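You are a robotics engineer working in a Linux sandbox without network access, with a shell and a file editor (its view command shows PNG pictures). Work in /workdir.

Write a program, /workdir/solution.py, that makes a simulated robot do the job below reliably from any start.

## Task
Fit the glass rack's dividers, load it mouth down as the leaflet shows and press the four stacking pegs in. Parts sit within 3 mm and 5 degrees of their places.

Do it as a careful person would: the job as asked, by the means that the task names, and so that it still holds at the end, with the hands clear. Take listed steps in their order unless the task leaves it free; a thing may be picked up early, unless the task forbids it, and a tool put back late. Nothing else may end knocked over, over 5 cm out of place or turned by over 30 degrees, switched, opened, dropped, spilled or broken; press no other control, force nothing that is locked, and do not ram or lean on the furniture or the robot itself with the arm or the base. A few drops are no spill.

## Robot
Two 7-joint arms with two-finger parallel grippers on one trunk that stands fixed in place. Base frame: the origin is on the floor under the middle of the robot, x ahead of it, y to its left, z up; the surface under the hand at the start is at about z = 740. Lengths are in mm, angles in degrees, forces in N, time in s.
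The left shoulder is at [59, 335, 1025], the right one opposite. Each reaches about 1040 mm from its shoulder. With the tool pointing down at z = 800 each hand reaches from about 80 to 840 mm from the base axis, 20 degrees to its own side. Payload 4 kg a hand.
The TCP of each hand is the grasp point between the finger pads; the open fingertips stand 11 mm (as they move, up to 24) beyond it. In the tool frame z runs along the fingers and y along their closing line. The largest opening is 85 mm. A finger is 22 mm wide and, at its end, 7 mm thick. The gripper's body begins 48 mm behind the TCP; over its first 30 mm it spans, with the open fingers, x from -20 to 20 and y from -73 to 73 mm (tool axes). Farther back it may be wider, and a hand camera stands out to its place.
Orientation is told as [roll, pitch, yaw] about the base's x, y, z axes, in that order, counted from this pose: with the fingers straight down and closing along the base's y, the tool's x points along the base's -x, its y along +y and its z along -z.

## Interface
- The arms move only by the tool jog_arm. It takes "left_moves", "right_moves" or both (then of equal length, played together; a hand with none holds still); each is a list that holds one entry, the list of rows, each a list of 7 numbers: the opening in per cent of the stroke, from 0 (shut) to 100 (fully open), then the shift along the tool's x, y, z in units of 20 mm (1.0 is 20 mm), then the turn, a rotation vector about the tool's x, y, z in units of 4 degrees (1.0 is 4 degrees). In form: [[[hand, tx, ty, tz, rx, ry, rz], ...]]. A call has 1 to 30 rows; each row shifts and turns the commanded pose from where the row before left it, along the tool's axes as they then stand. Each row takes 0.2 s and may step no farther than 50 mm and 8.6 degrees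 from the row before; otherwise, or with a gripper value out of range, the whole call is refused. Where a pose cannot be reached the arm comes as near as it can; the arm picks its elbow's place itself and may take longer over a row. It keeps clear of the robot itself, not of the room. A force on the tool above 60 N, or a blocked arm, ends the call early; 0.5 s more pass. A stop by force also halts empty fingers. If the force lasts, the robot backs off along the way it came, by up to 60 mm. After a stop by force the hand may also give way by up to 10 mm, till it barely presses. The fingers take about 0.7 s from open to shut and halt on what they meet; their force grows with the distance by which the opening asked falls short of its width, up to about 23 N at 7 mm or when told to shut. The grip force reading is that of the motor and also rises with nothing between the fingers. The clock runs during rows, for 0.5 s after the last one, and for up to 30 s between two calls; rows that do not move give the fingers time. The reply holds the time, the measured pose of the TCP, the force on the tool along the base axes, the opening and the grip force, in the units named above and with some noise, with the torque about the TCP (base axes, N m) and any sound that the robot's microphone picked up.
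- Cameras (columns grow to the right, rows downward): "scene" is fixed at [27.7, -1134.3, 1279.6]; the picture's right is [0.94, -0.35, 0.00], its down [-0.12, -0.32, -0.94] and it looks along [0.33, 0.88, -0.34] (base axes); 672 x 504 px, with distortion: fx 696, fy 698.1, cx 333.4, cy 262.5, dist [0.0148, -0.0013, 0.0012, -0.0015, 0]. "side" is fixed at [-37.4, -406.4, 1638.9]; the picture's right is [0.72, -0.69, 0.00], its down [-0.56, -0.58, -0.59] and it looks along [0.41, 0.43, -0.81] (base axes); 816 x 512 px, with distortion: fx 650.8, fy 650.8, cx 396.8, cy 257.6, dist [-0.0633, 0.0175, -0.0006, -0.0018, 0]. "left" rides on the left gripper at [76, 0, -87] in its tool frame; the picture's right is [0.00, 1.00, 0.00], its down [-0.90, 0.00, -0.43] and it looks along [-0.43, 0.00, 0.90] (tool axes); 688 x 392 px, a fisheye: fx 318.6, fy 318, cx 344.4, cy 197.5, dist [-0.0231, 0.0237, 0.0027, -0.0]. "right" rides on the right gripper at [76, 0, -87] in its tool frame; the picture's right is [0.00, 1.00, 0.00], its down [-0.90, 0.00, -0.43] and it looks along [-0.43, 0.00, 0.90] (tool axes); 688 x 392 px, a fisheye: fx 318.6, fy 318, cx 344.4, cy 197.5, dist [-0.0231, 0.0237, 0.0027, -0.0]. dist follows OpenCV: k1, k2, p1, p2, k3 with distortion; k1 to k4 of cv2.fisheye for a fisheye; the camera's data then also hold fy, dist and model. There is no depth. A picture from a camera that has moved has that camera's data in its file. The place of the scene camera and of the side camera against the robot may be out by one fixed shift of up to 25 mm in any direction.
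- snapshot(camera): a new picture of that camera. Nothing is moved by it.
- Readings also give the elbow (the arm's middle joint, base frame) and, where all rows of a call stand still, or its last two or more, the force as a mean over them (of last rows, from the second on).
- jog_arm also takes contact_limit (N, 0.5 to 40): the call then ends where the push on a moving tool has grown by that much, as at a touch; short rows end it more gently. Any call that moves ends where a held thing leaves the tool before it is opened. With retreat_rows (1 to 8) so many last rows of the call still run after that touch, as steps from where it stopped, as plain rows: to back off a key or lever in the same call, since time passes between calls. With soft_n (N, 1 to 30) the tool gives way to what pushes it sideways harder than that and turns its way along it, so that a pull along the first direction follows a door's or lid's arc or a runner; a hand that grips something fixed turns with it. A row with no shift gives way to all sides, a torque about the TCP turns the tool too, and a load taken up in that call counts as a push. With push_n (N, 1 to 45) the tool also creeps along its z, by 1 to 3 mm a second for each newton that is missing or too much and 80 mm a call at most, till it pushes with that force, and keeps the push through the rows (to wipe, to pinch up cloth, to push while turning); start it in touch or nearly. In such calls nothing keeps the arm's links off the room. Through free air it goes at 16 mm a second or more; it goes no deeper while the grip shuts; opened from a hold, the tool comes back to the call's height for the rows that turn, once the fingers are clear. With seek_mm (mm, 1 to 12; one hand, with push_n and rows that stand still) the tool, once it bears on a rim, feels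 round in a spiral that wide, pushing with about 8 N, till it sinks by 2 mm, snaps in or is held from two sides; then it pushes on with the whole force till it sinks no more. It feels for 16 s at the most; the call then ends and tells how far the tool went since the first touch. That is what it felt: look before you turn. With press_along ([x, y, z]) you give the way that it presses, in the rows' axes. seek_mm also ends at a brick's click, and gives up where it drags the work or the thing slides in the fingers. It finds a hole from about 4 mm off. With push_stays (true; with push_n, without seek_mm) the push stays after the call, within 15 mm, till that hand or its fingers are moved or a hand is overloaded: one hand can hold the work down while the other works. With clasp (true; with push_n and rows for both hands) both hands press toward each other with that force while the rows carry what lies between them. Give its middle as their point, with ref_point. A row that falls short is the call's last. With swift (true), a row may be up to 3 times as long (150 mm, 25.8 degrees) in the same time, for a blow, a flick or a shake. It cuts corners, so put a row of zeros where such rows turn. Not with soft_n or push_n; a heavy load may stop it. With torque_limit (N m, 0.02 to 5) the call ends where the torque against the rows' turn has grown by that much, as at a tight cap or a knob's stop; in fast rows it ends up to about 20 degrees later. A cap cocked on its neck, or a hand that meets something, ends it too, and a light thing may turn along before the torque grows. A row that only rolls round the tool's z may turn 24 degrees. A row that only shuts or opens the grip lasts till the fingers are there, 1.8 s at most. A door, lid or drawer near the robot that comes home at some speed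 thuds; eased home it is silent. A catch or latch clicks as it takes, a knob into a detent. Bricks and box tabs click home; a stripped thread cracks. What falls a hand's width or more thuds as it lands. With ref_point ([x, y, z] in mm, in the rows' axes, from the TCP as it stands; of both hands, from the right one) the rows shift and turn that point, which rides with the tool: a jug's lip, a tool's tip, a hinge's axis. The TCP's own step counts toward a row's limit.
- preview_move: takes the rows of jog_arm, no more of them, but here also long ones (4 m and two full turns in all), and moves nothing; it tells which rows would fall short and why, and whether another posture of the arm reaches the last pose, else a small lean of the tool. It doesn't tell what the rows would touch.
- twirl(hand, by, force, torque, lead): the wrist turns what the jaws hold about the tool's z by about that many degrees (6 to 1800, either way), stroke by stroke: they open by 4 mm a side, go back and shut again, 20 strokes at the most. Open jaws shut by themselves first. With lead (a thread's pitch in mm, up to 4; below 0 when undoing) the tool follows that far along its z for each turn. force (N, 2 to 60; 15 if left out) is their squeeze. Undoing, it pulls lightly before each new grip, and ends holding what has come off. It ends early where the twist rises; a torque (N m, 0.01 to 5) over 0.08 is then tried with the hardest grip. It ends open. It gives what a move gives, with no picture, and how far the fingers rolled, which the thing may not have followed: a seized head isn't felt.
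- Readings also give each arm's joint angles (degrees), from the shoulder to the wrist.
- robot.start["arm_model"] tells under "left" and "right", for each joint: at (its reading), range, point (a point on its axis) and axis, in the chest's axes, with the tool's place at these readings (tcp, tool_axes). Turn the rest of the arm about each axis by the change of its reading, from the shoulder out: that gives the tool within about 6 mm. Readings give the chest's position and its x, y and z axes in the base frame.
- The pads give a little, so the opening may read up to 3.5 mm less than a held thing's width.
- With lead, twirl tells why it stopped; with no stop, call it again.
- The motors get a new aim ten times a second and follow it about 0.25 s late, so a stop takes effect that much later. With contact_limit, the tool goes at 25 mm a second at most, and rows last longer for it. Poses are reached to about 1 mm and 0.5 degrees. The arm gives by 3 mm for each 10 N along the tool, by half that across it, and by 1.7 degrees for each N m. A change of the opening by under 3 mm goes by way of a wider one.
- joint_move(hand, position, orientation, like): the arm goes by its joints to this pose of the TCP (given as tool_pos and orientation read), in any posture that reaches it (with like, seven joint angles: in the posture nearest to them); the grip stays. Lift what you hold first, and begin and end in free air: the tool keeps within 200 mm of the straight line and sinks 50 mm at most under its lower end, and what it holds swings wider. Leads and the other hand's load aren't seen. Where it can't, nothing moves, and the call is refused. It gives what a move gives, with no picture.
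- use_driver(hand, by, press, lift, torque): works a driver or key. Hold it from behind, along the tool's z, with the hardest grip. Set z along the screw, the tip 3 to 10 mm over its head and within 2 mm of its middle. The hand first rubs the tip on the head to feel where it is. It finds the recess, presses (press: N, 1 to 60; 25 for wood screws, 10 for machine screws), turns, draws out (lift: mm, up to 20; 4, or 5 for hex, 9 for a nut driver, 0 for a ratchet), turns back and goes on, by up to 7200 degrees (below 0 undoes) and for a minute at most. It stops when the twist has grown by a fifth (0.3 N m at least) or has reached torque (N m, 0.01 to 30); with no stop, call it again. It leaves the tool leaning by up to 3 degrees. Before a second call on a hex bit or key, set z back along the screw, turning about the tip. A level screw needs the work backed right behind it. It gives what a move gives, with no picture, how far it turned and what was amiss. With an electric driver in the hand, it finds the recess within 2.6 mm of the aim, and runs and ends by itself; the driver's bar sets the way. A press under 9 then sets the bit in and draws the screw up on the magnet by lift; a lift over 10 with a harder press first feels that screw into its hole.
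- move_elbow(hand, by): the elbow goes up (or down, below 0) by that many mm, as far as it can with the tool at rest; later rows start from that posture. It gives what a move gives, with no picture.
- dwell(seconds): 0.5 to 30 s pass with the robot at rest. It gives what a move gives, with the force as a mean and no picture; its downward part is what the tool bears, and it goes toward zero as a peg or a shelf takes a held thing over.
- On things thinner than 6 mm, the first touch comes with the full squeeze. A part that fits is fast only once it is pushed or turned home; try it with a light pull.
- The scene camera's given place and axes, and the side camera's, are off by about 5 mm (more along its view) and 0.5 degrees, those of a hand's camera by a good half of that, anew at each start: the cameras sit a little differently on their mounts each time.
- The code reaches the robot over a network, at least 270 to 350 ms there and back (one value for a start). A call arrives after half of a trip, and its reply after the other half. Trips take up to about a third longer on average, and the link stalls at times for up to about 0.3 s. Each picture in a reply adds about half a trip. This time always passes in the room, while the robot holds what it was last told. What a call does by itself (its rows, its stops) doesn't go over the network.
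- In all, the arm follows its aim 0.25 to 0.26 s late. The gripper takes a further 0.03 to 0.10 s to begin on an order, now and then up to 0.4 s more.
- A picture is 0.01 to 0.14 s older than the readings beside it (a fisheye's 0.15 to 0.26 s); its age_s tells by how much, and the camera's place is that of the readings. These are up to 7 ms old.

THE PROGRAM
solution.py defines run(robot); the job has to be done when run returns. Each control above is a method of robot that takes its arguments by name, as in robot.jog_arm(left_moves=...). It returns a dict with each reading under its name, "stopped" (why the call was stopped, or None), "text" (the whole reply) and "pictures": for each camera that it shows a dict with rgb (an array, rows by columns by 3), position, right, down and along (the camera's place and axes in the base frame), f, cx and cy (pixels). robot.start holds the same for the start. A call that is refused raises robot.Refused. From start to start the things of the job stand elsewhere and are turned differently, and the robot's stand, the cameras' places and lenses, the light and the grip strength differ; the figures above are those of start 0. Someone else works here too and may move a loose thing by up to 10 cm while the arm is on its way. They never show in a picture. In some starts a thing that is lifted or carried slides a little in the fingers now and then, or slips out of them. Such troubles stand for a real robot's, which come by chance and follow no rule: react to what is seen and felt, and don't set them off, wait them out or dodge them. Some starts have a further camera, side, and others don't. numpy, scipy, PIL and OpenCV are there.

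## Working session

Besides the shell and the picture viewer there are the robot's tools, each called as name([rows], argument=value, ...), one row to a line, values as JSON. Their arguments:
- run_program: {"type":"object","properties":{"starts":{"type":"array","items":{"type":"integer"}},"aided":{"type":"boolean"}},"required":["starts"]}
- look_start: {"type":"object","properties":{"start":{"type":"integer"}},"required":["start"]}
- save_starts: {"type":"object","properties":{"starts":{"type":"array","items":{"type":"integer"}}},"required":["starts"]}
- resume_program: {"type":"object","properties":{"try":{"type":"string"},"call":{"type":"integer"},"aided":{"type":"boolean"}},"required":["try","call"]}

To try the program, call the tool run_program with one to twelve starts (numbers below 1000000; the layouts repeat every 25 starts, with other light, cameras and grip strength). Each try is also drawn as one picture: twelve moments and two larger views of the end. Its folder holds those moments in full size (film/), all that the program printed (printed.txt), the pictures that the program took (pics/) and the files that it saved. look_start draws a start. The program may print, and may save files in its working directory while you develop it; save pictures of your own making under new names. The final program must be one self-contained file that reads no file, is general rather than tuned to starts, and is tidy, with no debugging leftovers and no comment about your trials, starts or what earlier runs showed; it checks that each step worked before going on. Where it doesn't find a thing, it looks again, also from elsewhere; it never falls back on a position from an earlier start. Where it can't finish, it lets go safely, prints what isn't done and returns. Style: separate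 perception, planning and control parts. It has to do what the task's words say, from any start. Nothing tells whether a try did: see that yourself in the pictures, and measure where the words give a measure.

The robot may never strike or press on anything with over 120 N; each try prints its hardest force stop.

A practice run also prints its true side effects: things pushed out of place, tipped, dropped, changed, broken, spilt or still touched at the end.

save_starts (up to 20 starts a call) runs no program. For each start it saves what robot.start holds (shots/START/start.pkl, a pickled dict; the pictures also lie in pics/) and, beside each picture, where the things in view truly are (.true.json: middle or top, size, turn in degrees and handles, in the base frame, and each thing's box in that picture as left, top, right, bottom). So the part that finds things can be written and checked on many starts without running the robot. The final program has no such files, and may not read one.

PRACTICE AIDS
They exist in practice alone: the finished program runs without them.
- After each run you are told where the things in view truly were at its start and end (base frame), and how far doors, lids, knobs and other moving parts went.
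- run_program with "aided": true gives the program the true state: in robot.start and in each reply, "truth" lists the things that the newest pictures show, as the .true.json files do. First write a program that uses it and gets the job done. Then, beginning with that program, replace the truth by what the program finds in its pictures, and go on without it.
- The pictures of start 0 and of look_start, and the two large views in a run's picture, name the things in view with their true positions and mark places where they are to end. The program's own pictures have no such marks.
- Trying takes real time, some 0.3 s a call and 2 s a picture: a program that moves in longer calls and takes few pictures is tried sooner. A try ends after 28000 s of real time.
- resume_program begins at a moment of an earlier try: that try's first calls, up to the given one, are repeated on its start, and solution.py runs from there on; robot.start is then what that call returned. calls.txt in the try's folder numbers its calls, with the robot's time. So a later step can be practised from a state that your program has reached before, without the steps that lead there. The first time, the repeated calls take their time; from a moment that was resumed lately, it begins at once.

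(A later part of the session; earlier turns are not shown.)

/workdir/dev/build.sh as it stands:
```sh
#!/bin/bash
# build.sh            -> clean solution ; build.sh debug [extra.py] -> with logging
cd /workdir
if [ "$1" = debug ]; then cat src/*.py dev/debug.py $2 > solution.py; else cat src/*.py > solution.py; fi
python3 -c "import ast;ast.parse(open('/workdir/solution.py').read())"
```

```bash
cd /workdir; cat src/60_arm.py; cat dev/debug.py
```

```text
# ======================================================================================
# Control
# ======================================================================================

ARM_SPRING = 1.2  # N for each mm that a pressing hand stays behind its aim
PEG_PUSH = 20.0
ELBOW_OUT = [-40, 20, -60, 95, 20, 70, 140]
EASY_JOINTS = np.array([[-115, 5, -150, 0, -80, 0, -180], [110, 126, 35, 145, 120, 117, 180]])


class Setback(Exception):
    """A step did not work out; the job takes stock and tries again."""


class Arm:
    """One arm: moves its hand along straight lines, works its fingers and takes its pictures."""

    def __init__(self, robot, side, readings):
        self.robot, self.side, self.readings = robot, side, readings
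        self.mount = np.zeros(9)
        self.aim = self.pose
        self.asked = self.opening
        self.casts = []
        self.other = None

    def read(self, name):
        return self.readings[f"{self.side}_{name}"]

    @property
    def pose(self):
        angles = Rotation.from_euler("xyz", self.read("orientation"), degrees=True)
        return Pose(self.read("tool_pos") + self.mount[6:], angles.as_matrix() @ TOOL_DOWN)

    @property
    def opening(self):
        return float(self.read("grip_width"))

    @property
    def force(self):
        return np.array(self.read("ft_force"), float)

    @property
    def pressing(self):
        return np.linalg.norm(self.force) > 3

    @property
    def stopped(self):
        return self.readings.get("stopped") or ""

    @property
    def heard(self):
        return str(self.readings.get("heard") or "")

    @property
    def twisted(self):
        """Whether the arm has got into a posture from which its joints soon come to their ends."""
        joints = np.array(self.read("joint angles"))
        return bool(np.any((joints < EASY_JOINTS[0]) | (joints > EASY_JOINTS[1])))

    def set_mount(self, mount):
        self.aim = self.aim.shifted(mount[6:] - self.mount[6:])
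        self.mount = mount

    def _rows(self, poses):
        hand = float(np.clip(100 * self.asked / STROKE, 0, 100))
        return [[hand, *(a.local(b.p) / 20).tolist(), *(to_rotvec(a.R.T @ b.R) / 4).tolist()]
                for a, b in zip([self.aim, *poses], poses)]

    def _note(self, reply):
        self.readings.clear()
        self.readings.update(reply)

    def _jog(self, poses, **options):
        self._note(self.robot.jog_arm(**{f"{self.side}_moves": [self._rows(poses)]}, **options))
        self.aim = poses[-1]
        if self.stopped or "push_n" in options or not (self.pressing or self.pose.near(self.aim, 6, 1.5)):
            self.aim = self.pose
        elif not self.pressing:
            shift, rotation = self.pose.p - self.aim.p, to_rotvec(self.aim.R.T @ self.pose.R)
            self.aim = Pose(self.aim.p + 0.4 * shift, self.aim.R @ from_rotvec(0.4 * rotation))

    def can_pass(self, waypoints):
        """Asks the robot whether the arm would reach all along this way."""
        poses = path_through(self.side, [self.aim, *waypoints], 400.0, 75.0)
        poses = [b for a, b in zip([None, *poses], poses) if a is not b]
        try:
            reply = self.robot.preview_move(**{f"{self.side}_moves": [self._rows(poses[:30])]})
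        except self.robot.Refused:
            return True
        return "fall short" not in reply["text"]

    def move(self, *waypoints, step=40.0, **options):
        """Goes through the waypoints; tells whether the hand got there without a stop."""
        kept = [self.aim]
        for pose in waypoints[:-1]:
            if not pose.near(kept[-1], 2, 1):
                kept.append(pose)
        poses = path_through(self.side, kept + [waypoints[-1]], step)
        poses += poses[-1:] * (1 if len(poses) < 6 or options else 3)
        for first in range(0, len(poses), 30):
            self._jog(poses[first:first + 30], **options)
            goal = poses[first:first + 30][-1]
            if not (self.stopped or options or self.pose.near(goal, 6, 3)) and self.pose.near(goal, 20, 6):
                self._jog([goal] * 2)
            if self.stopped or not self.pose.near(goal, 6, 3):
                return False
        return True

    def untwist(self, point):
        """Goes by the joints to a point, with the tool pointing down and the elbow up and out."""
        with suppress(self.robot.Refused):
            self._note(self.robot.joint_move(hand=self.side, position=(point - self.mount[6:]).tolist(),
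                                             orientation=[0, 0, 0], like=ELBOW_OUT))
            self.aim = self.pose

    def nudge(self, goal, **options):
        """Moves by the difference between the goal and the hand's measured pose."""
        pose = self.pose
        return self.move(Pose(self.aim.p + goal.p - pose.p, goal.R @ pose.R.T @ self.aim.R), **options)

    def settle(self, goal, within=0.5, tries=3):
        """Trims the hand's pose by small moves until it is within so many mm of the goal, sideways."""
        for _ in range(tries):
            shift, rotation = goal.p - self.pose.p, to_rotvec(self.pose.R.T @ goal.R)
            if np.linalg.norm(shift[:2]) < within and abs(shift[2]) < 1.5 and np.linalg.norm(rotation) < 0.5:
                break
            if not self.nudge(goal):
                break

    def feel_to(self, goal, limit, slack):
        """Goes slowly to the goal or to a touch; gives the mm still to go. A touch over slack mm early is tried again."""
        way = unit(goal.p - self.pose.p)
        left = (goal.p - self.pose.p) @ way
        for _ in range(4):
            self.nudge(goal, step=5.0, contact_limit=limit)
            before, left = left, (goal.p - self.pose.p) @ way
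            if left < slack or before - left < 1.5 or "left the tool" in self.stopped:
                break
        return float(left)

    def press(self, force, most):
        """Presses straight down until the force is reached or the hand has sunk by most mm, then eases off; gives what was heard."""
        start, sounds = self.pose.p[2], ""
        for _ in range(3):
            missing, left = force - self.force[2], most - (start - self.pose.p[2])
            if missing < 3 or left < 0.5:
                break
            self.move(raised(self.aim, -missing / ARM_SPRING - min(left, 8)), step=5.0, contact_limit=float(missing))
            sounds += self.heard
            if self.stopped:
                break
        self.ease()
        return sounds

    def ease(self):
        """Takes the push off whatever the hand presses on."""
        if self.pressing:
            self.move(self.pose, step=10.0)

    def seek(self, force, width):
        """Presses down and feels round for a hole; gives what was heard."""
        self._jog([self.aim] * 3, push_n=force, seek_mm=width, press_along=(-EZ @ self.aim.R).tolist())
        return self.heard

    def grip(self, opening):
        self.asked = opening
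        self._jog([self.aim] * 2)

    def draw_back(self, by):
        """Opens the fingers a little and draws the hand back along them."""
        self.grip(min(self.opening + 14, STROKE))
        self.move(backed(self.aim, by), step=20.0)

    def block(self, tool=None):
        """Boxes round the hand and its camera, for the other hand to keep clear of."""
        tool = tool or self.pose
        return [Block.spanning(tool, (-60, 85), (-85, 85), (-380, 35)),
                Block.spanning(tool, (0, 120), (-45, 45), (-140, -65))]

    def view(self, picture):
        solids = [arm.pose.apply(part) for arm in (self, self.other) for part in finger_parts(arm.opening)]
        ball = np.vstack([np.eye(3), -np.eye(3), unit(box_corners(*[(-1, 1)] * 3))]) * 1.15
        solids += [self.other.pose.apply(b[:3] + b[3] * ball) for b in body_balls()]
        view = View(picture, solids, self.mount)
        self.casts.append(view.cast)
        view.cast = np.median(self.casts, axis=0)
        return view

    def look(self):
        return self.view(self.robot.snapshot(camera=self.side)["pictures"][self.side])

# ---- development only
import pickle as _pk, time as _tm, traceback as _tb
np.set_printoptions(suppress=True,precision=1,linewidth=250)
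_lf=open('log.txt','w')
def log(*a): print(*a,file=_lf,flush=True)
_n=[0]; _calls=[0]; _job=[None]
def _ps(P): return '%s ax%s yaw%.1f'%(P.p,(P.R[:,2]*100).round().astype(int),P.yaw)
def _look2(self):
    pic=self.robot.snapshot(camera=self.side)["pictures"][self.side]
    _n[0]+=1; _calls[0]+=1
    v=self.view(pic); v.name='v%03d'%_n[0]
    meta={k:x for k,x in self.readings.items() if k not in('pictures','text')}; meta.update(side=self.side,mount=self.mount,other_mount=self.other.mount,cast=v.cast)
    J=_job[0]; sc=J.scene; T=lambda P: None if P is None else (P.p,P.R)
    meta['scene']=dict(rack=T(sc.rack),leaflet=T(sc.leaflet and sc.leaflet.pose),places=[(p.kind,T(p.pose),T(p.filled)) for p in sc.places],loose=[(p.kind,T(p.pose)) for p in sc.loose],fittings=[(T(b.pose),b.half) for b in sc.fittings],trays=[T(t) for t in sc.trays],load=J.load and (J.load.arm.side,J.load.kind,T(J.load.in_hand)))
    p=dict(pic); p['rgb']=cv2.imencode('.png',pic['rgb'][...,::-1])[1].tobytes()
    _pk.dump((p,meta),open(v.name+'.pkl','wb'))
    log('     look',v.name,self.side,self.pose.p,'call',_calls[0])
    return v
Arm.look=_look2
_jog=Arm._jog
def _jog2(self,poses,**o):
    _jog(self,poses,**o); r=self.readings; _calls[0]+=1
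    extra={k:x for k,x in r.items() if not k.startswith(('left','right','chest')) and k not in('text','time','pictures','truth','stopped') and not k.startswith('stopped in')}
    log('     #%d %s t%.1f n%d'%(_calls[0],self.side[0],r['time'],len(poses)),self.pose.p,'e',self.pose.p-poses[-1].p,hand_angles(self.side,self.pose.R).round(),'F',self.force,'w',self.opening,'TW%s'%np.round(self.read('joint angles')) if self.twisted else '',{k:v for k,v in o.items() if k!='press_along'} or '',(r['stopped'] or '')[:110],extra or '')
Arm._jog=_jog2
def _wrap(owner,name,show):
    f=getattr(owner,name) if owner else globals()[name]
    def g(*a,**k):
        t=_tm.process_time()
        try: r=f(*a,**k)
        except Setback as e:
            if not getattr(e,'told',0): e.told=1; log('!! SETBACK in',name,':',e)
            raise
        s=show(r,*a,**k)
        if s: log(s,'(%.1fs)'%(_tm.process_time()-t))
        return r
    if owner: setattr(owner,name,g)
    else: globals()[name]=g
_init=Job.__init__
def _init2(self,robot): _job[0]=self; _init(self,robot)
Job.__init__=_init2
def _cp(r,*a): _calls[0]+=1; return None if r else '  preview NO '+a[0].side+' '+_pv[0]
_pv=['']
_wrap(Arm,'can_pass',_cp)
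def _ut(r,s,p): _calls[0]+=1; return '!! untwist %s -> %s %s'%(s.side,s.pose.p,np.round(s.read('joint angles')))
_wrap(Arm,'untwist',_ut)
_wrap(Planner,'route',lambda r,s,side,a,b,*x,**k:None if r else '!! no route %s %s %s -> %s %s'%(side,a.p,hand_angles(side,a.R),b.p,hand_angles(side,b.R)))
_loose=lambda sc:' | '.join('%s %s t%.0f f%.2f'%(p.kind,p.middle,p.tilt,p.fit) for p in sc.loose)
_wrap(Job,'calibrate',lambda r,s,arm,**k:'CAL %s %d %s rack %s'%(arm.side,len(r),arm.mount.round(2).tolist(),_ps(s.scene.rack)))
_wrap(Job,'survey',lambda r,s:'SURVEY leaflet %s\n  %s'%(_ps(s.scene.leaflet.pose),_loose(s.scene)))
_wrap(Job,'choose_fetch',lambda r,s,k,t:(lambda r,so:('RELAY ' if so else '')+'PLAN %s %s at %s tilt %.0f cost %.1f skew %d open %.0f tool %s %s end %s %s'%(r.side,k,r.part.middle,r.part.tilt,r.cost,r.skew,r.opening,r.tool.p,hand_angles(r.side,r.tool.R),r.end and r.end.p,r.end and hand_angles(r.side,r.end.R)))(*r))
_wrap(Job,'fetch',lambda r,s,k,t:'HELD %s w %.1f in hand %s'%(k,s.load.arm.opening,_ps(s.load.in_hand)))
_wrap(Job,'sight',lambda r,s,**k:'  slid %.1f'%r)
_wrap(None,'fit_held',lambda r,*a:'  INHAND %s %s fit %.2f'%(r.kind,_ps(r.pose),r.fit))
_wrap(None,'fit_rack',lambda r,*a,**k:'  rack %s %.2f share %.2f'%(r[0].p[:2],r[0].yaw,r[1]))
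_wrap(Scene,'measure',lambda r,s,v,place:'MEASURE %s %s err %s fit %.2f d %s'%(r.kind,place.pose.p[:2],np.array(place.error(r)),r.fit,r.middle-Part(r.kind,place.pose).middle))
_wrap(None,'find_tumbled',lambda r,*a:'!! TUMBLED %s %s ax%s x%s fit %.2f'%(r.kind,r.middle,(r.axis*100).round(),(r.pose.R[:,0]*100).round(),r.fit))
_wrap(None,'stray_spot',lambda r,v,k,*a:'  stray %s %s'%(k,r))
_wrap(Scene,'examine',lambda r,s,v,k,c:'!! EXAMINED '+' | '.join('%s t%.0f f%.2f'%(p.middle,p.tilt,p.fit) for p in s.loose if p.kind==k))
_wrap(Planner,'handovers',lambda r,s,side,k,ih,h:'!! HANDOVERS %d %s'%(len(r),r and (hand_angles(side,(r[0][0]@ih.inverse()).R),hand_angles([e for e in SIDES if e!=side][0],(r[0][0]@r[0][1]).R),r[0][1].p)))
_wrap(Planner,'shoves',lambda r,s,p:'!! SHOVES %d %s'%(len(r),r and (r[0][0],r[0][1].p,r[0][2].p)))
_re=Scene.recheck
def _re2(self,views,centre,reach):
    b={id(p):(p,p.middle) for p in self.loose}; t=_tm.process_time(); _re(self,views,centre,reach)
    log('  recheck',' '.join('%s%s:%.2f'%(p.kind[0],p.middle-b[id(p)][1],p.fit) for p in self.loose if id(p) in b and (p.middle!=b[id(p)][1]).any()),'(%.1fs)'%(_tm.process_time()-t))
    for p,m in b.values():
        if p not in self.loose: log('!! LOST',p.kind,m)
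    for p in self.loose:
        if id(p) not in b: log('!! FOUND',p.kind,p.middle,'tilt %.0f fit %.2f'%(p.tilt,p.fit))
Scene.recheck=_re2
for _k in ('fill_next','put_in','put_down','hand_over','final_check','look_at','post_lookout','search','push_home','closer_look'): _wrap(Job,_k,lambda *a,**k:None)
_run=run
def run(robot):
    pm=robot.preview_move
    def pv(**k):
        r=pm(**k); _pv[0]=r['text'][:300].replace('\n',' '); return r
    robot.preview_move=pv
    try: _run(robot)
    except Exception:
        log(_tb.format_exc()); raise
    log('END',sum(bool(p.filled) for p in _job[0].scene.places))
```

```bash
cd /workdir; head -c 29000 src/70_job.py
```

```text
@dataclass
class Load:
    """A part in a hand, with its pose in the tool's frame; if that is awkward, it has to be gripped anew."""
    arm: Arm
    kind: str
    in_hand: Pose
    awkward: bool

    @property
    def part(self):
        return Part(self.kind, self.arm.pose @ self.in_hand)

    def tool_for(self, pose):
        return pose @ self.in_hand.inverse()


class Job:
    """Takes the leaflet's steps one by one, checks each, and starts a step anew after a setback."""

    def __init__(self, robot):
        self.robot = robot
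        readings = dict(robot.start)
        left, right = (Arm(robot, side, readings) for side in SIDES)
        left.other, right.other = right, left
        self.arms = {"left": left, "right": right}
        self.scene = Scene()
        self.planner = Planner(self.scene, robot.start)
        self.load = None
        self.last_seen = None
        self.dropped = False

    # ---- Moving about

    @property
    def hands(self):
        return {side: arm.pose for side, arm in self.arms.items()}

    def carries(self, arm):
        return bool(self.load) and self.load.arm is arm

    def check_hold(self):
        load = self.load
        if load and ("left the tool" in load.arm.stopped or load.arm.opening < 0.5 * grip_width(load.kind, load.in_hand)):
            self.load, self.last_seen, self.dropped = None, load.part, True
            raise Setback(f"the {NAMES[load.kind]} slipped out of the fingers")

    def go(self, arm, *waypoints, step=40.0):
        arrived = arm.move(*waypoints, step=step)
        self.check_hold()
        if not arrived:
            raise Setback(f"the {arm.side} hand did not get where it was sent")

    def way(self, arm, goal):
        load = Part(self.load.kind, self.load.in_hand).surface() if self.carries(arm) else None
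        others = arm.other.block() + ([self.load.part] if self.carries(arm.other) else [])
        return self.planner.route(arm.side, arm.aim, goal, max(arm.opening, arm.asked), load, others)

    def reach(self, arm, *goals):
        """Goes over the things on the table to the first of the goals that has a free way; tells whether one had."""
        for goal in goals:
            way = self.way(arm, goal)
            if way and arm.can_pass(way):
                self.go(arm, *way, step=28.0 if self.carries(arm) else 45.0)
                return True
        return False

    def travel(self, arm, *goals):
        """Like reach; if need be, by way of the parking spot and with the other hand out of the way."""
        if self.reach(arm, *goals):
            return
        self.park(arm, untwist=True)
        if self.reach(arm, *goals):
            return
        if not self.carries(arm.other):
            self.park(arm.other)
        if not self.reach(arm, *goals):
            raise Setback(f"there is no free way for the {arm.side} hand")

    def park(self, arm, untwist=False):
        """Takes a hand high up to its own side, and sets its arm's posture right there if it needs that."""
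        y = SIDES[arm.side] * 450 + (self.scene.rack.p[1] / 3 if self.scene.rack else 0)
        spot = Pose(np.array([445.0, y, TABLE + 290]), tool_axes(0))
        there = np.linalg.norm(arm.pose.p - spot.p) < 20 or self.reach(arm, spot)
        if not there:
            inward = np.array([min(arm.pose.p[0], 480), *arm.pose.p[1:]])
            self.reach(arm, *(Pose(np.array([x, y, z]), arm.pose.R) for z in (spot.p[2], spot.p[2] - 50)
                              for x, y, _ in (spot.p, (spot.p + inward) / 2, inward)))
        if (untwist or arm.twisted or not there) and arm.pose.p[2] > TABLE + 225:
            arm.untwist(spot.p)
            self.check_hold()

    def look_at(self, point, distance, arm=None, earlier=()):
        """A picture from over a point, by the hand on that side."""
        arm = arm or self.arms["left" if point[1] > self.scene.rack.p[1] - 40 else "right"]
        if np.linalg.norm((arm.other.pose.p - point)[:2]) < 330:
            self.park(arm.other)
        arm.asked = STROKE
        self.travel(arm, *self.planner.viewpoints(arm.side, point, arm.pose, distance, earlier))
        return arm.look()

    # ---- Getting to know the scene

    def find_rack(self):
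        left, right = self.arms.values()
        left.asked = right.asked = STROKE
        self.park(right)
        if left.twisted:
            self.park(left)
        views = [right.look()]
        for x, y in ((420, 60), (400, -80), (470, 200)):
            self.go(left, Pose(np.array([x, y, TABLE + 300.0]), tool_axes(0)))
            views.append(left.look())
            rack = face_tag(views, search_rack(views))
            self.scene.leaflet = find_leaflet(views)
            if rack and self.scene.leaflet:
                self.scene.rack = rack
                return
        raise Setback("the rack and the leaflet were not both seen")

    def calibrate(self, arm, anchor):
        """Fits a camera's mount from views all round the rack. The anchor's arm gives the frame for both."""
        scene, sign, views = self.scene, SIDES[arm.side], []
        self.park(arm.other)
        arm.asked = STROKE
        for yaw, lean, x, y, distance in ((0, 0, 0, 120, 260), (0, 0, 0, 0, 230), (0, 22, -30, 0, 240),
                                          (90, -22, 0, 0, 240), (180, -22, 0, 0, 240), (180, -10, -20, 130, 260)):
            R = tool_axes(sign * yaw, lean)
            aimed = scene.rack.p + [x, sign * y, RACK_WALL]
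            tool = Pose(aimed - distance * R @ turn(EY, -17) @ EZ - R @ CAMERA_ON_TOOL, R)
            if self.reach(arm, tool):
                views.append(arm.look())
        mount, rack, share = fit_mount(views, search_known_rack(views, scene.rack))
        if len(views) < 4 or share < 0.6:
            raise Setback("the rack did not keep its place in the pictures")
        shift = (scene.rack.p - rack.p) * [1, 1, 0]
        shift = (0 if anchor or np.linalg.norm(shift) > 2 else shift) + (TABLE - rack.p[2]) * EZ
        arm.set_mount(np.append(mount, shift))
        scene.rack = rack.shifted(shift)
        for view in views:
            view.set_mount(arm.mount)
        return views

    def survey(self):
        scene = self.scene
        self.find_rack()
        views = {}
        for arm in self.arms.values():
            views[arm.side] = self.calibrate(arm, anchor=arm.side == "left")
            beside = scene.rack.p[1] + SIDES[arm.side] * 300
            for x in (660, 380):
                views[arm.side].append(self.look_at(np.array([x, beside, TABLE]), 350.0, arm))
        scene.leaflet = find_leaflet(views["left"][:4] + views["right"][:4]) or scene.leaflet
        plan = read_plan(views["left"] + views["right"], scene.leaflet)
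        if not plan:
            view = self.look_at(scene.leaflet.page.apply([*PAGE_PLAN, 0]) - 60 * EX, 260.0)
            plan = read_plan([view], find_leaflet([view]) or scene.leaflet)
        if not plan:
            raise Setback("the leaflet's plan could not be read")
        scene.places = rack_places(plan)
        for kinds in (("green", "brass", "blue", "yellow"), SEARCH_ORDER):
            scene.find_trays([view for side in SIDES for view in views[side][:1] + views[side][-3:]])
            scene.loose = []
            for kind, side in itertools.product(kinds, SIDES):
                centre = (560, scene.rack.p[1] + SIDES[side] * 290)
                scene.discover(views[side][:1] + views[side][-3:], kind, centre, (360, 330))
        for kind in COUNT:
            self.search(kind, COUNT[kind], 4)
        return True

    def search(self, kind, wanted, most=99):
        """Looks from more places until as many loose parts of a kind are known as are wanted."""
        scene = self.scene
        y = scene.rack.p[1]
        spots = [np.array([x, y + aside, TABLE]) for aside in (0, 280, -280, 480, -480) for x in (340, 560, 780)
                 if abs(aside) > PAGE_HALF or x < scene.leaflet.pose.p[0]]
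        if self.last_seen:
            here = np.array([*self.last_seen.middle[:2], TABLE])
            spots = [here] + sorted(spots, key=lambda spot: np.linalg.norm(spot - here))
        for spot in spots[:most]:
            if sum(part.kind == kind for part in scene.loose) >= wanted:
                break
            with suppress(Setback):
                views = [self.look_at(spot, 320.0)]
                if scene.over_rack(spot, margin=120):
                    scene.follow_rack(views)
                stray = stray_spot(views[0], kind, spot, scene.obstacles())
                if stray is not None:
                    views = self.look_round(stray, views)
                    scene.examine(views, kind, stray)
                scene.recheck(views, spot, 200.0)

    def look_round(self, point, views):
        """Adds closer pictures of a point from other sides."""
        for _ in range(3):
            with suppress(Setback):
                views = views + [self.look_at(point, 250.0, earlier=views[1:])]
        return views

    # ---- Picking up

    def post_lookout(self, arm, part, busy):
        """Puts the idle hand where its camera sees the part arrive, clear of the poses in which the other is busy."""
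        avoid = [block for tool in busy for block in arm.other.block(tool)]
        arm.asked = STROKE
        spots = self.planner.lookouts(arm.side, part, arm.pose, avoid)
        if any(spot.near(arm.pose, 45, 15) for spot in spots) and self.planner.room([arm.pose], STROKE, avoid) > 3:
            return
        if not self.load and spots and not self.way(arm, spots[0]):
            self.park(arm.other)
        if not self.reach(arm, *spots):
            self.park(arm, untwist=True)
            self.reach(arm, *spots)

    def can_follow(self, plan):
        """Posts the other hand for a plan and tells whether the arm can then go all its way."""
        arm, kind, hover = self.arms[plan.side], plan.part.kind, backed(plan.tool, HIGH_HOVER)
        if plan.end is None:
            self.park(arm.other)
            onward = [raised(plan.tool, HIGH_HOVER)]
        else:
            arrival = raised(plan.end, entry_height(kind))
            self.post_lookout(arm.other, Part(kind, arrival @ plan.grip.inverse()), [hover, plan.tool, arrival])
            load = Part(kind, plan.grip.inverse()).surface()
            onward = self.planner.route(arm.side, plan.tool, arrival, plan.opening, load, arm.other.block(), plan.part)
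            onward = onward and [*onward, plan.end]
        there = onward and self.way(arm, hover)
        return bool(there) and arm.can_pass([*there, plan.tool, *onward])

    def shove(self, part):
        """Pushes a fallen part into the open with the shut fingertips."""
        for side, start, end in self.planner.shoves(part):
            arm = self.arms[side]
            self.park(arm.other)
            arm.asked = 0
            if arm.can_pass([raised(start, HIGH_HOVER), start, end]) and self.reach(arm, raised(start, HIGH_HOVER)):
                self.go(arm, raised(start, LOW_HOVER), step=20.0)
                arm.settle(raised(start, LOW_HOVER), within=1.0)
                if arm.feel_to(start, 4.0, 4.0) < 4:
                    arm.feel_to(end, 5.0, 30.0)
                arm.move(raised(arm.pose, HIGH_HOVER), step=15.0)
                return

    def choose_fetch(self, kind, targets):
        """The best plan that the arm can follow, and whether the part has to be gripped anew after it."""
        scene = self.scene
        if self.dropped:
            self.dropped = False
            self.search(kind, sum(part.kind == kind for part in scene.loose) + 1, 4)
        self.search(kind, 1)
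        parts = sorted((part for part in scene.loose if part.kind == kind), key=lambda part: (
            part.tilt < 5, not scene.over_rack(part.middle), np.linalg.norm(part.middle - scene.rack.p)))
        for part in parts:
            for goals in self.planner.destinations(part, targets, self.hands):
                for plan in self.planner.fetches(part, goals, self.hands)[:10]:
                    if self.can_follow(plan):
                        return plan, goals is not targets
        self.last_seen = parts[0] if parts else None
        if parts and parts[0].tilt > 20:
            self.shove(parts[0])
        scene.loose = [part for part in scene.loose if part not in parts]
        raise Setback(f"no {NAMES[kind]} was found where a hand can take it")

    def close_on(self, arm, kind, tool, grip):
        """Goes the last of the way to a part and shuts the fingers; tells whether they hold it as was planned."""
        arm.settle(backed(tool, LOW_HOVER), within=0.8)
        if arm.feel_to(tool, 4.0, 2.5) > 4.0:
            raise Setback(f"the fingers met something on their way to the {NAMES[kind]}")
        arm.settle(tool, within=0.8, tries=1)
        arm.grip(0)
        width = grip_width(kind, grip.inverse())
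        return -5 < arm.opening - width < 7 if width > 30 else -2.4 < arm.opening - width < 1.3

    def take_up(self, arm, kind, pose, awkward):
        in_hand = arm.pose.inverse() @ pose
        self.load = Load(arm, kind, in_hand.shifted(-Part(kind, in_hand).middle[1] * EY), awkward)

    def fetch(self, kind, targets):
        """Picks up a part of this kind, looking twice on the way down whether it is still there."""
        scene = self.scene
        for arm in self.arms.values():
            if arm.twisted:
                self.park(arm)
        plan, awkward = self.choose_fetch(kind, targets)
        arm, part = self.arms[plan.side], plan.part
        arm.asked = plan.opening
        self.travel(arm, backed(plan.tool, HIGH_HOVER))
        self.last_seen, planned = part, plan.tool
        views = [arm.look()]
        scene.recheck(views, part.middle, 110.0)
        if (part not in scene.loose or np.linalg.norm(plan.tool.p - planned.p) > 12
                or self.planner.pick_room(part, plan.tool, plan.opening) < 0.3):
            raise Setback(f"the {NAMES[kind]} or its neighbours are not where they were")
        self.go(arm, backed(plan.tool, LOW_HOVER), step=25.0)
        views.append(arm.look())
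        if scene.refit(views[1:], part).fit < FAINT_FIT:
            self.go(arm, backed(plan.tool, HIGH_HOVER))
            scene.recheck([arm.look()], part.middle, 110.0)
            raise Setback(f"the {NAMES[kind]} is no longer under the hand")
        part.pose = scene.refit(views, part).pose
        held = self.close_on(arm, kind, plan.tool, plan.grip)
        if held or arm.opening < 0.3 * grip_width(kind, plan.grip.inverse()):
            scene.loose.remove(part)
            scene.mirages += [] if held or part.fit > SURE_FIT else [(kind, part.middle)]
        if not held:
            raise Setback(f"the fingers did not close on the {NAMES[kind]}")
        self.take_up(arm, kind, skewed(part, plan.skew), awkward)

    # ---- Gripping anew

    def hand_over(self):
        """Passes the load to the other hand, which takes it by its upper end."""
        load, giver, taker = self.load, self.load.arm, self.load.arm.other
        self.park(taker, untwist=True)
        for pose, grip in self.planner.handovers(giver.side, load.kind, load.in_hand, self.hands):
            taker.asked = grip_width(load.kind, grip.inverse()) + FINGER_PLAY
            if self.reach(giver, load.tool_for(pose)) and self.reach(taker, backed(pose @ grip, HANDOVER_GAP)):
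                break
        else:
            raise Setback(f"the {NAMES[load.kind]} cannot be passed to the other hand")
        try:
            for gap in (HIGH_HOVER, LOW_HOVER):
                self.sight(rack_too=False)
                self.go(taker, backed(load.part.pose @ grip, gap), step=20.0)
            self.sight(rack_too=False)
            if not self.close_on(taker, load.kind, load.part.pose @ grip, grip):
                raise Setback(f"the fingers did not close on the {NAMES[load.kind]}")
        except Setback:
            taker.draw_back(HANDOVER_GAP)
            raise
        self.take_up(taker, load.kind, load.part.pose, False)
        giver.draw_back(HANDOVER_GAP)
        self.park(giver)

    def put_down(self, targets):
        """Sets the load on a free spot, from which it can be picked up in a better way."""
        load, arm = self.load, self.load.arm
        self.park(arm.other)
        poses = (pose for poses in self.planner.stopovers(load.part, targets, self.hands)
                 for _, _, pose in self.planner.seats(arm.side, load.kind, load.in_hand, poses, arm.pose))
        for pose in poses:
            above = raised(load.tool_for(pose), 40)
            if arm.can_pass([*(self.way(arm, above) or [above]), load.tool_for(pose)]) and self.reach(arm, above):
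                break
        else:
            self.park(arm, untwist=True)
            raise Setback(f"there is no spot to put the {NAMES[load.kind]} down on")
        self.sight(rack_too=False)
        tool = load.tool_for(pose)
        self.go(arm, raised(tool, 15), step=10.0)
        left = arm.feel_to(raised(tool, -5), 2.5, 9.0)
        self.check_hold()
        if left > 12:
            self.go(arm, raised(tool, 40))
            raise Setback(f"the {NAMES[load.kind]} met something on its way down")
        self.scene.loose.append(Part(load.kind, pose, 1.0))
        self.let_go()

    # ---- Putting in

    def sight(self, rack_too=True):
        """Measures the rack and the held part with both cameras; gives how far the part had slid."""
        load, scene = self.load, self.scene
        views = [load.arm.look(), load.arm.other.look()]
        if rack_too and not scene.follow_rack(views, [load.part]):
            self.park(load.arm)
            scene.follow_rack([self.look_at(scene.rack.p, 380.0, load.arm.other), load.arm.look()], [load.part])
            raise Setback("the rack is not to be seen where it was")
        held = fit_held(views, load.kind, load.arm.pose, load.in_hand, scene.obstacles())
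        slid = np.linalg.norm(held.surface() - Part(load.kind, load.in_hand).surface(), axis=1).max()
        if held.fit < FAINT_FIT:
            return 0.0
        load.in_hand = held.pose
        return slid

    def bring(self, places):
        """Carries the load over one of the places; gives that place and the part's seat in the rack's frame."""
        load, scene, arm = self.load, self.scene, self.load.arm
        rise, parked = entry_height(load.kind), False
        for _ in range(5):
            targets = [scene.rack @ place.pose for place in places]
            for _, index, seat in self.planner.seats(arm.side, load.kind, load.in_hand, targets, arm.pose):
                arrival = raised(load.tool_for(seat), rise)
                if arm.can_pass([*(self.way(arm, arrival) or [arrival]), load.tool_for(seat)]):
                    break
            else:
                if not parked:
                    parked = True
                    self.park(arm, untwist=True)
                    self.park(arm.other)
                    continue
                load.awkward = True
                raise Setback(f"the {NAMES[load.kind]} cannot be put in as it is held")
            self.post_lookout(arm.other, Part(load.kind, raised(seat, rise)), [arm.pose, arrival])
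            if not self.reach(arm, arrival):
                self.travel(arm, arrival)
                self.post_lookout(arm.other, load.part, [arrival])
            seat = scene.rack.inverse() @ seat
            self.sight()
            if np.linalg.norm(raised(load.tool_for(scene.rack @ seat), rise).p - arrival.p) < 6:
                return places[index], seat
        raise Setback(f"the {NAMES[load.kind]} keeps shifting")

    def thread_in(self, seat):
        """Enters a divider one end first and sets that end against the wall, which leaves all the play to the other."""
        load, arm = self.load, self.load.arm
        first = -1 if seat.R[0, 0] > 0 else 1
        tools = [load.tool_for(seat @ Pose(np.array([first * shift, 0, DIVIDER_HEIGHT - depth]), turn(EY, first * tilt)))
                 for depth, shift, tilt in ((-12, -2.2, 3.5), (0, -2.2, 3.5), (0, 1.5, 3.5), (10, 1.5, 1.5), (18, 0, 0))]
        self.go(arm, tools[0])
        arm.settle(tools[0], within=0.7, tries=2)
        return arm.move(*tools[1:], step=4.0, contact_limit=10.0)

    def lower(self, seat):
        """Lowers a divider or a glass until it stands on its seat; tells whether it got there."""
        load, arm = self.load, self.load.arm
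        tool, divider = load.tool_for(seat), load.kind in DIVIDERS
        if divider:
            self.thread_in(seat)
        else:
            self.go(arm, raised(tool, DIVIDER_HEIGHT + 7))
            arm.settle(raised(tool, DIVIDER_HEIGHT + 7), within=1.0)
        self.check_hold()
        left = arm.feel_to(raised(tool, 9), 10.0 if divider else 4.0, 3.0)
        self.check_hold()
        if left > 3:
            return False
        for tries_left in range(4, -1, -1):
            if not divider:
                arm.settle(raised(tool, 6), within=0.7)
            left = arm.feel_to(raised(tool, -4), 10.0 if divider else 3.0, 6.5)
            self.check_hold()
            if divider or left > 9 or not tries_left or np.linalg.norm((load.part.pose.p - seat.p)[:2]) < 1.3:
                return left < 9

    def press_in(self, place, seat):
        """Presses a peg home, feeling round for the hole if it meets the rim; tells whether it went in."""
        arm, tool = self.load.arm, self.load.tool_for(seat)

        def proud():
            self.check_hold()
            return arm.pose.p[2] - tool.p[2]

        self.go(arm, raised(tool, PIN + 4))
        arm.settle(raised(tool, PIN + 4))
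        arm.feel_to(raised(tool, PIN - 6), 4.0, 8.0)
        sounds = arm.press(PEG_PUSH, proud() + 4)
        if "snap" not in sounds and proud() > 7:
            sounds += arm.seek(12.0, 4.0)
            sounds += arm.press(PEG_PUSH, proud() + 4)
        place.pressed = "snap" in sounds
        return place.pressed or proud() < 7

    def let_go(self):
        load, self.load = self.load, None
        load.arm.ease()
        load.arm.grip(load.arm.opening + release_gap(load.kind))
        self.last_seen = load.part
        self.go(load.arm, raised(load.arm.aim, 30), raised(load.arm.aim, HIGH_HOVER), step=20.0)

    def put_in(self, places):
        scene, arm, kind = self.scene, self.load.arm, self.load.kind
        place, seat = self.bring(places)
        if not (self.press_in(place, scene.rack @ seat) if kind == "peg" else self.lower(scene.rack @ seat)):
            self.go(arm, raised(self.load.tool_for(scene.rack @ seat), entry_height(kind) + 25), step=10.0)
            self.sight()
            raise Setback(f"the {NAMES[kind]} met something on its way in")
        place.filled = place.pose
        self.let_go()
        self.inspect([arm.look(), arm.other.look()], [place])
        return bool(place.filled)

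    # ---- Checking

    def closer_look(self, place):
        """Measures the part at a place from two more sides."""
        scene = self.scene
        part, views = Part(place.kind, scene.rack @ place.pose), []
        for arm in self.arms.values():
            self.post_lookout(arm, part, [])
            views.append(arm.look())
        with suppress(Setback):
            views.append(self.look_at(part.middle, 220.0))
        scene.follow_rack(views)
        return scene.measure(views, place)

    def push_home(self, part):
        """Presses on a peg or on a divider's higher half with the shut fingertips; tells whether it could."""
        tops = part.pose.apply([[x, 0, part.height] for x in ((-60, 60) if part.kind in DIVIDERS else (0,))])
        for side, tool in self.planner.pushes(part, tops[tops[:, 2].argmax()]):
            arm = self.arms[side]
            self.park(arm.other)
            if arm.can_pass([raised(tool, 40), tool]):
                arm.asked = 0
                self.travel(arm, raised(tool, 40))
                self.go(arm, raised(tool, 6), step=15.0)
                arm.settle(raised(tool, 6), within=1.0)
                arm.feel_to(raised(tool, -8), 3.0, 14.0)
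                arm.press(PEG_PUSH + 8, PIN)
                self.go(arm, raised(tool, HIGH_HOVER), step=20.0)
                return True
        return False

    def inspect(self, views, places):
        """Measures the parts at these places and pushes home what stands proud. What sits amiss counts as loose."""
        scene = self.scene
        scene.follow_rack(views)
        for place, part in [(place, scene.measure(views, place)) for place in places]:
            if not place.holds(part):
                part = self.closer_look(place)
            for _ in range(2):
                if not place.holds(part) and place.stands_proud(part):
                    place.pressed |= self.push_home(Part(part.kind, scene.rack @ part.pose))
                    part = self.closer_look(place)
            stuck = place.kind == "peg" and place.stands_proud(part)
            place.filled = part.pose if place.holds(part) or stuck else None
            if not place.filled and part.fit > FAINT_FIT:
                scene.loose.append(Part(part.kind, scene.rack @ part.pose, part.fit))

    # ---- The whole job

    def recover(self):
        """Lifts the empty hands clear after a setback."""
        for arm in self.arms.values():
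            if not self.carries(arm) and arm.pose.p[2] < TABLE + 130:
                if arm.asked == 0:
                    arm.grip(arm.opening + 10)
                arm.move(raised(arm.pose, min(HIGH_HOVER, TABLE + 160 - arm.pose.p[2])), step=20.0)

    def attempt(self, step, tries):
        """Repeats a step until it tells that it has worked; after more than one setback the arms start afresh."""
        reasons = []
        for _ in range(tries):
            self.planner.daring = 8.0 * len(reasons)
            try:
                if len(reasons) > 1:
                    for arm in self.arms.values():
                        self.park(arm, untwist=not self.carries(arm))
                if step():
                    return
            except Setback as setback:
                reasons.append(str(setback))
                self.recover()
        raise Setback(reasons[-1] if reasons else "a part does not stay in its place")

    def fill_next(self):
        """Works on the first place that is still empty; tells whether one more is filled."""
        empty = [place for place in self.scene.places if not place.filled]
        if not empty:
            return True
        kind = self.load.kind if self.load else empty[0].kind
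        places = [place for place in empty if place.kind == kind]
        targets = [self.scene.rack @ place.pose for place in places]
        if not self.load:
            self.fetch(kind, targets)
        if self.load.awkward and kind not in DIVIDERS and not any(taking_grips(kind, self.load.in_hand)):
            self.put_down(targets)
            return False
        if self.load.awkward:
            self.hand_over()
        return self.put_in(places)

    def final_check(self):
        middle = self.scene.rack.p + RACK_WALL * EZ
        views = [self.look_at(middle + 60 * SIDES[arm.side] * EY, 280.0, arm) for arm in self.arms.values()]
        self.inspect(views, self.scene.places)
        return True

    def do(self):
        self.attempt(self.survey, 4)
        places = self.scene.places
        for _ in range(4):
            while not all(place.filled for place in places):
                self.attempt(self.fill_next, 12)
            self.attempt(self.final_check, 3)
            if all(place.filled for place in places):
                break

    def stand_clear(self):
        """Puts down what is still held and takes both hands away."""
        if self.load and self.load.kind not in DIVIDERS:
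            with suppress(Setback):
                self.put_down([])
        if self.load:
            with suppress(Setback):
                self.load.arm.feel_to(raised(self.load.arm.pose, TABLE - self.load.part.surface()[:, 2].min()), 2.5, 999)
                self.let_go()
        self.recover()
        for arm in self.arms.values():
            with suppress(Setback):
                self.park(arm)


def run(robot):
    job = Job(robot)
    try:
        job.do()
    except Setback as setback:
        print(f"Stopped: {setback}.")
    job.stand_clear()
    for kind, count in COUNT.items():
        missing = count - sum(place.kind == kind and place.done for place in job.scene.places)
        if missing:
            print(f"Not done: {missing} of {count} of the kind '{NAMES[kind]}' not seen in place.")
```

```bash
cd /workdir; cp -r src /tmp/src_016; dev/build.sh debug; grep -c _DROP solution.py; wc -l solution.py
```

```text
0
2628 solution.py
```

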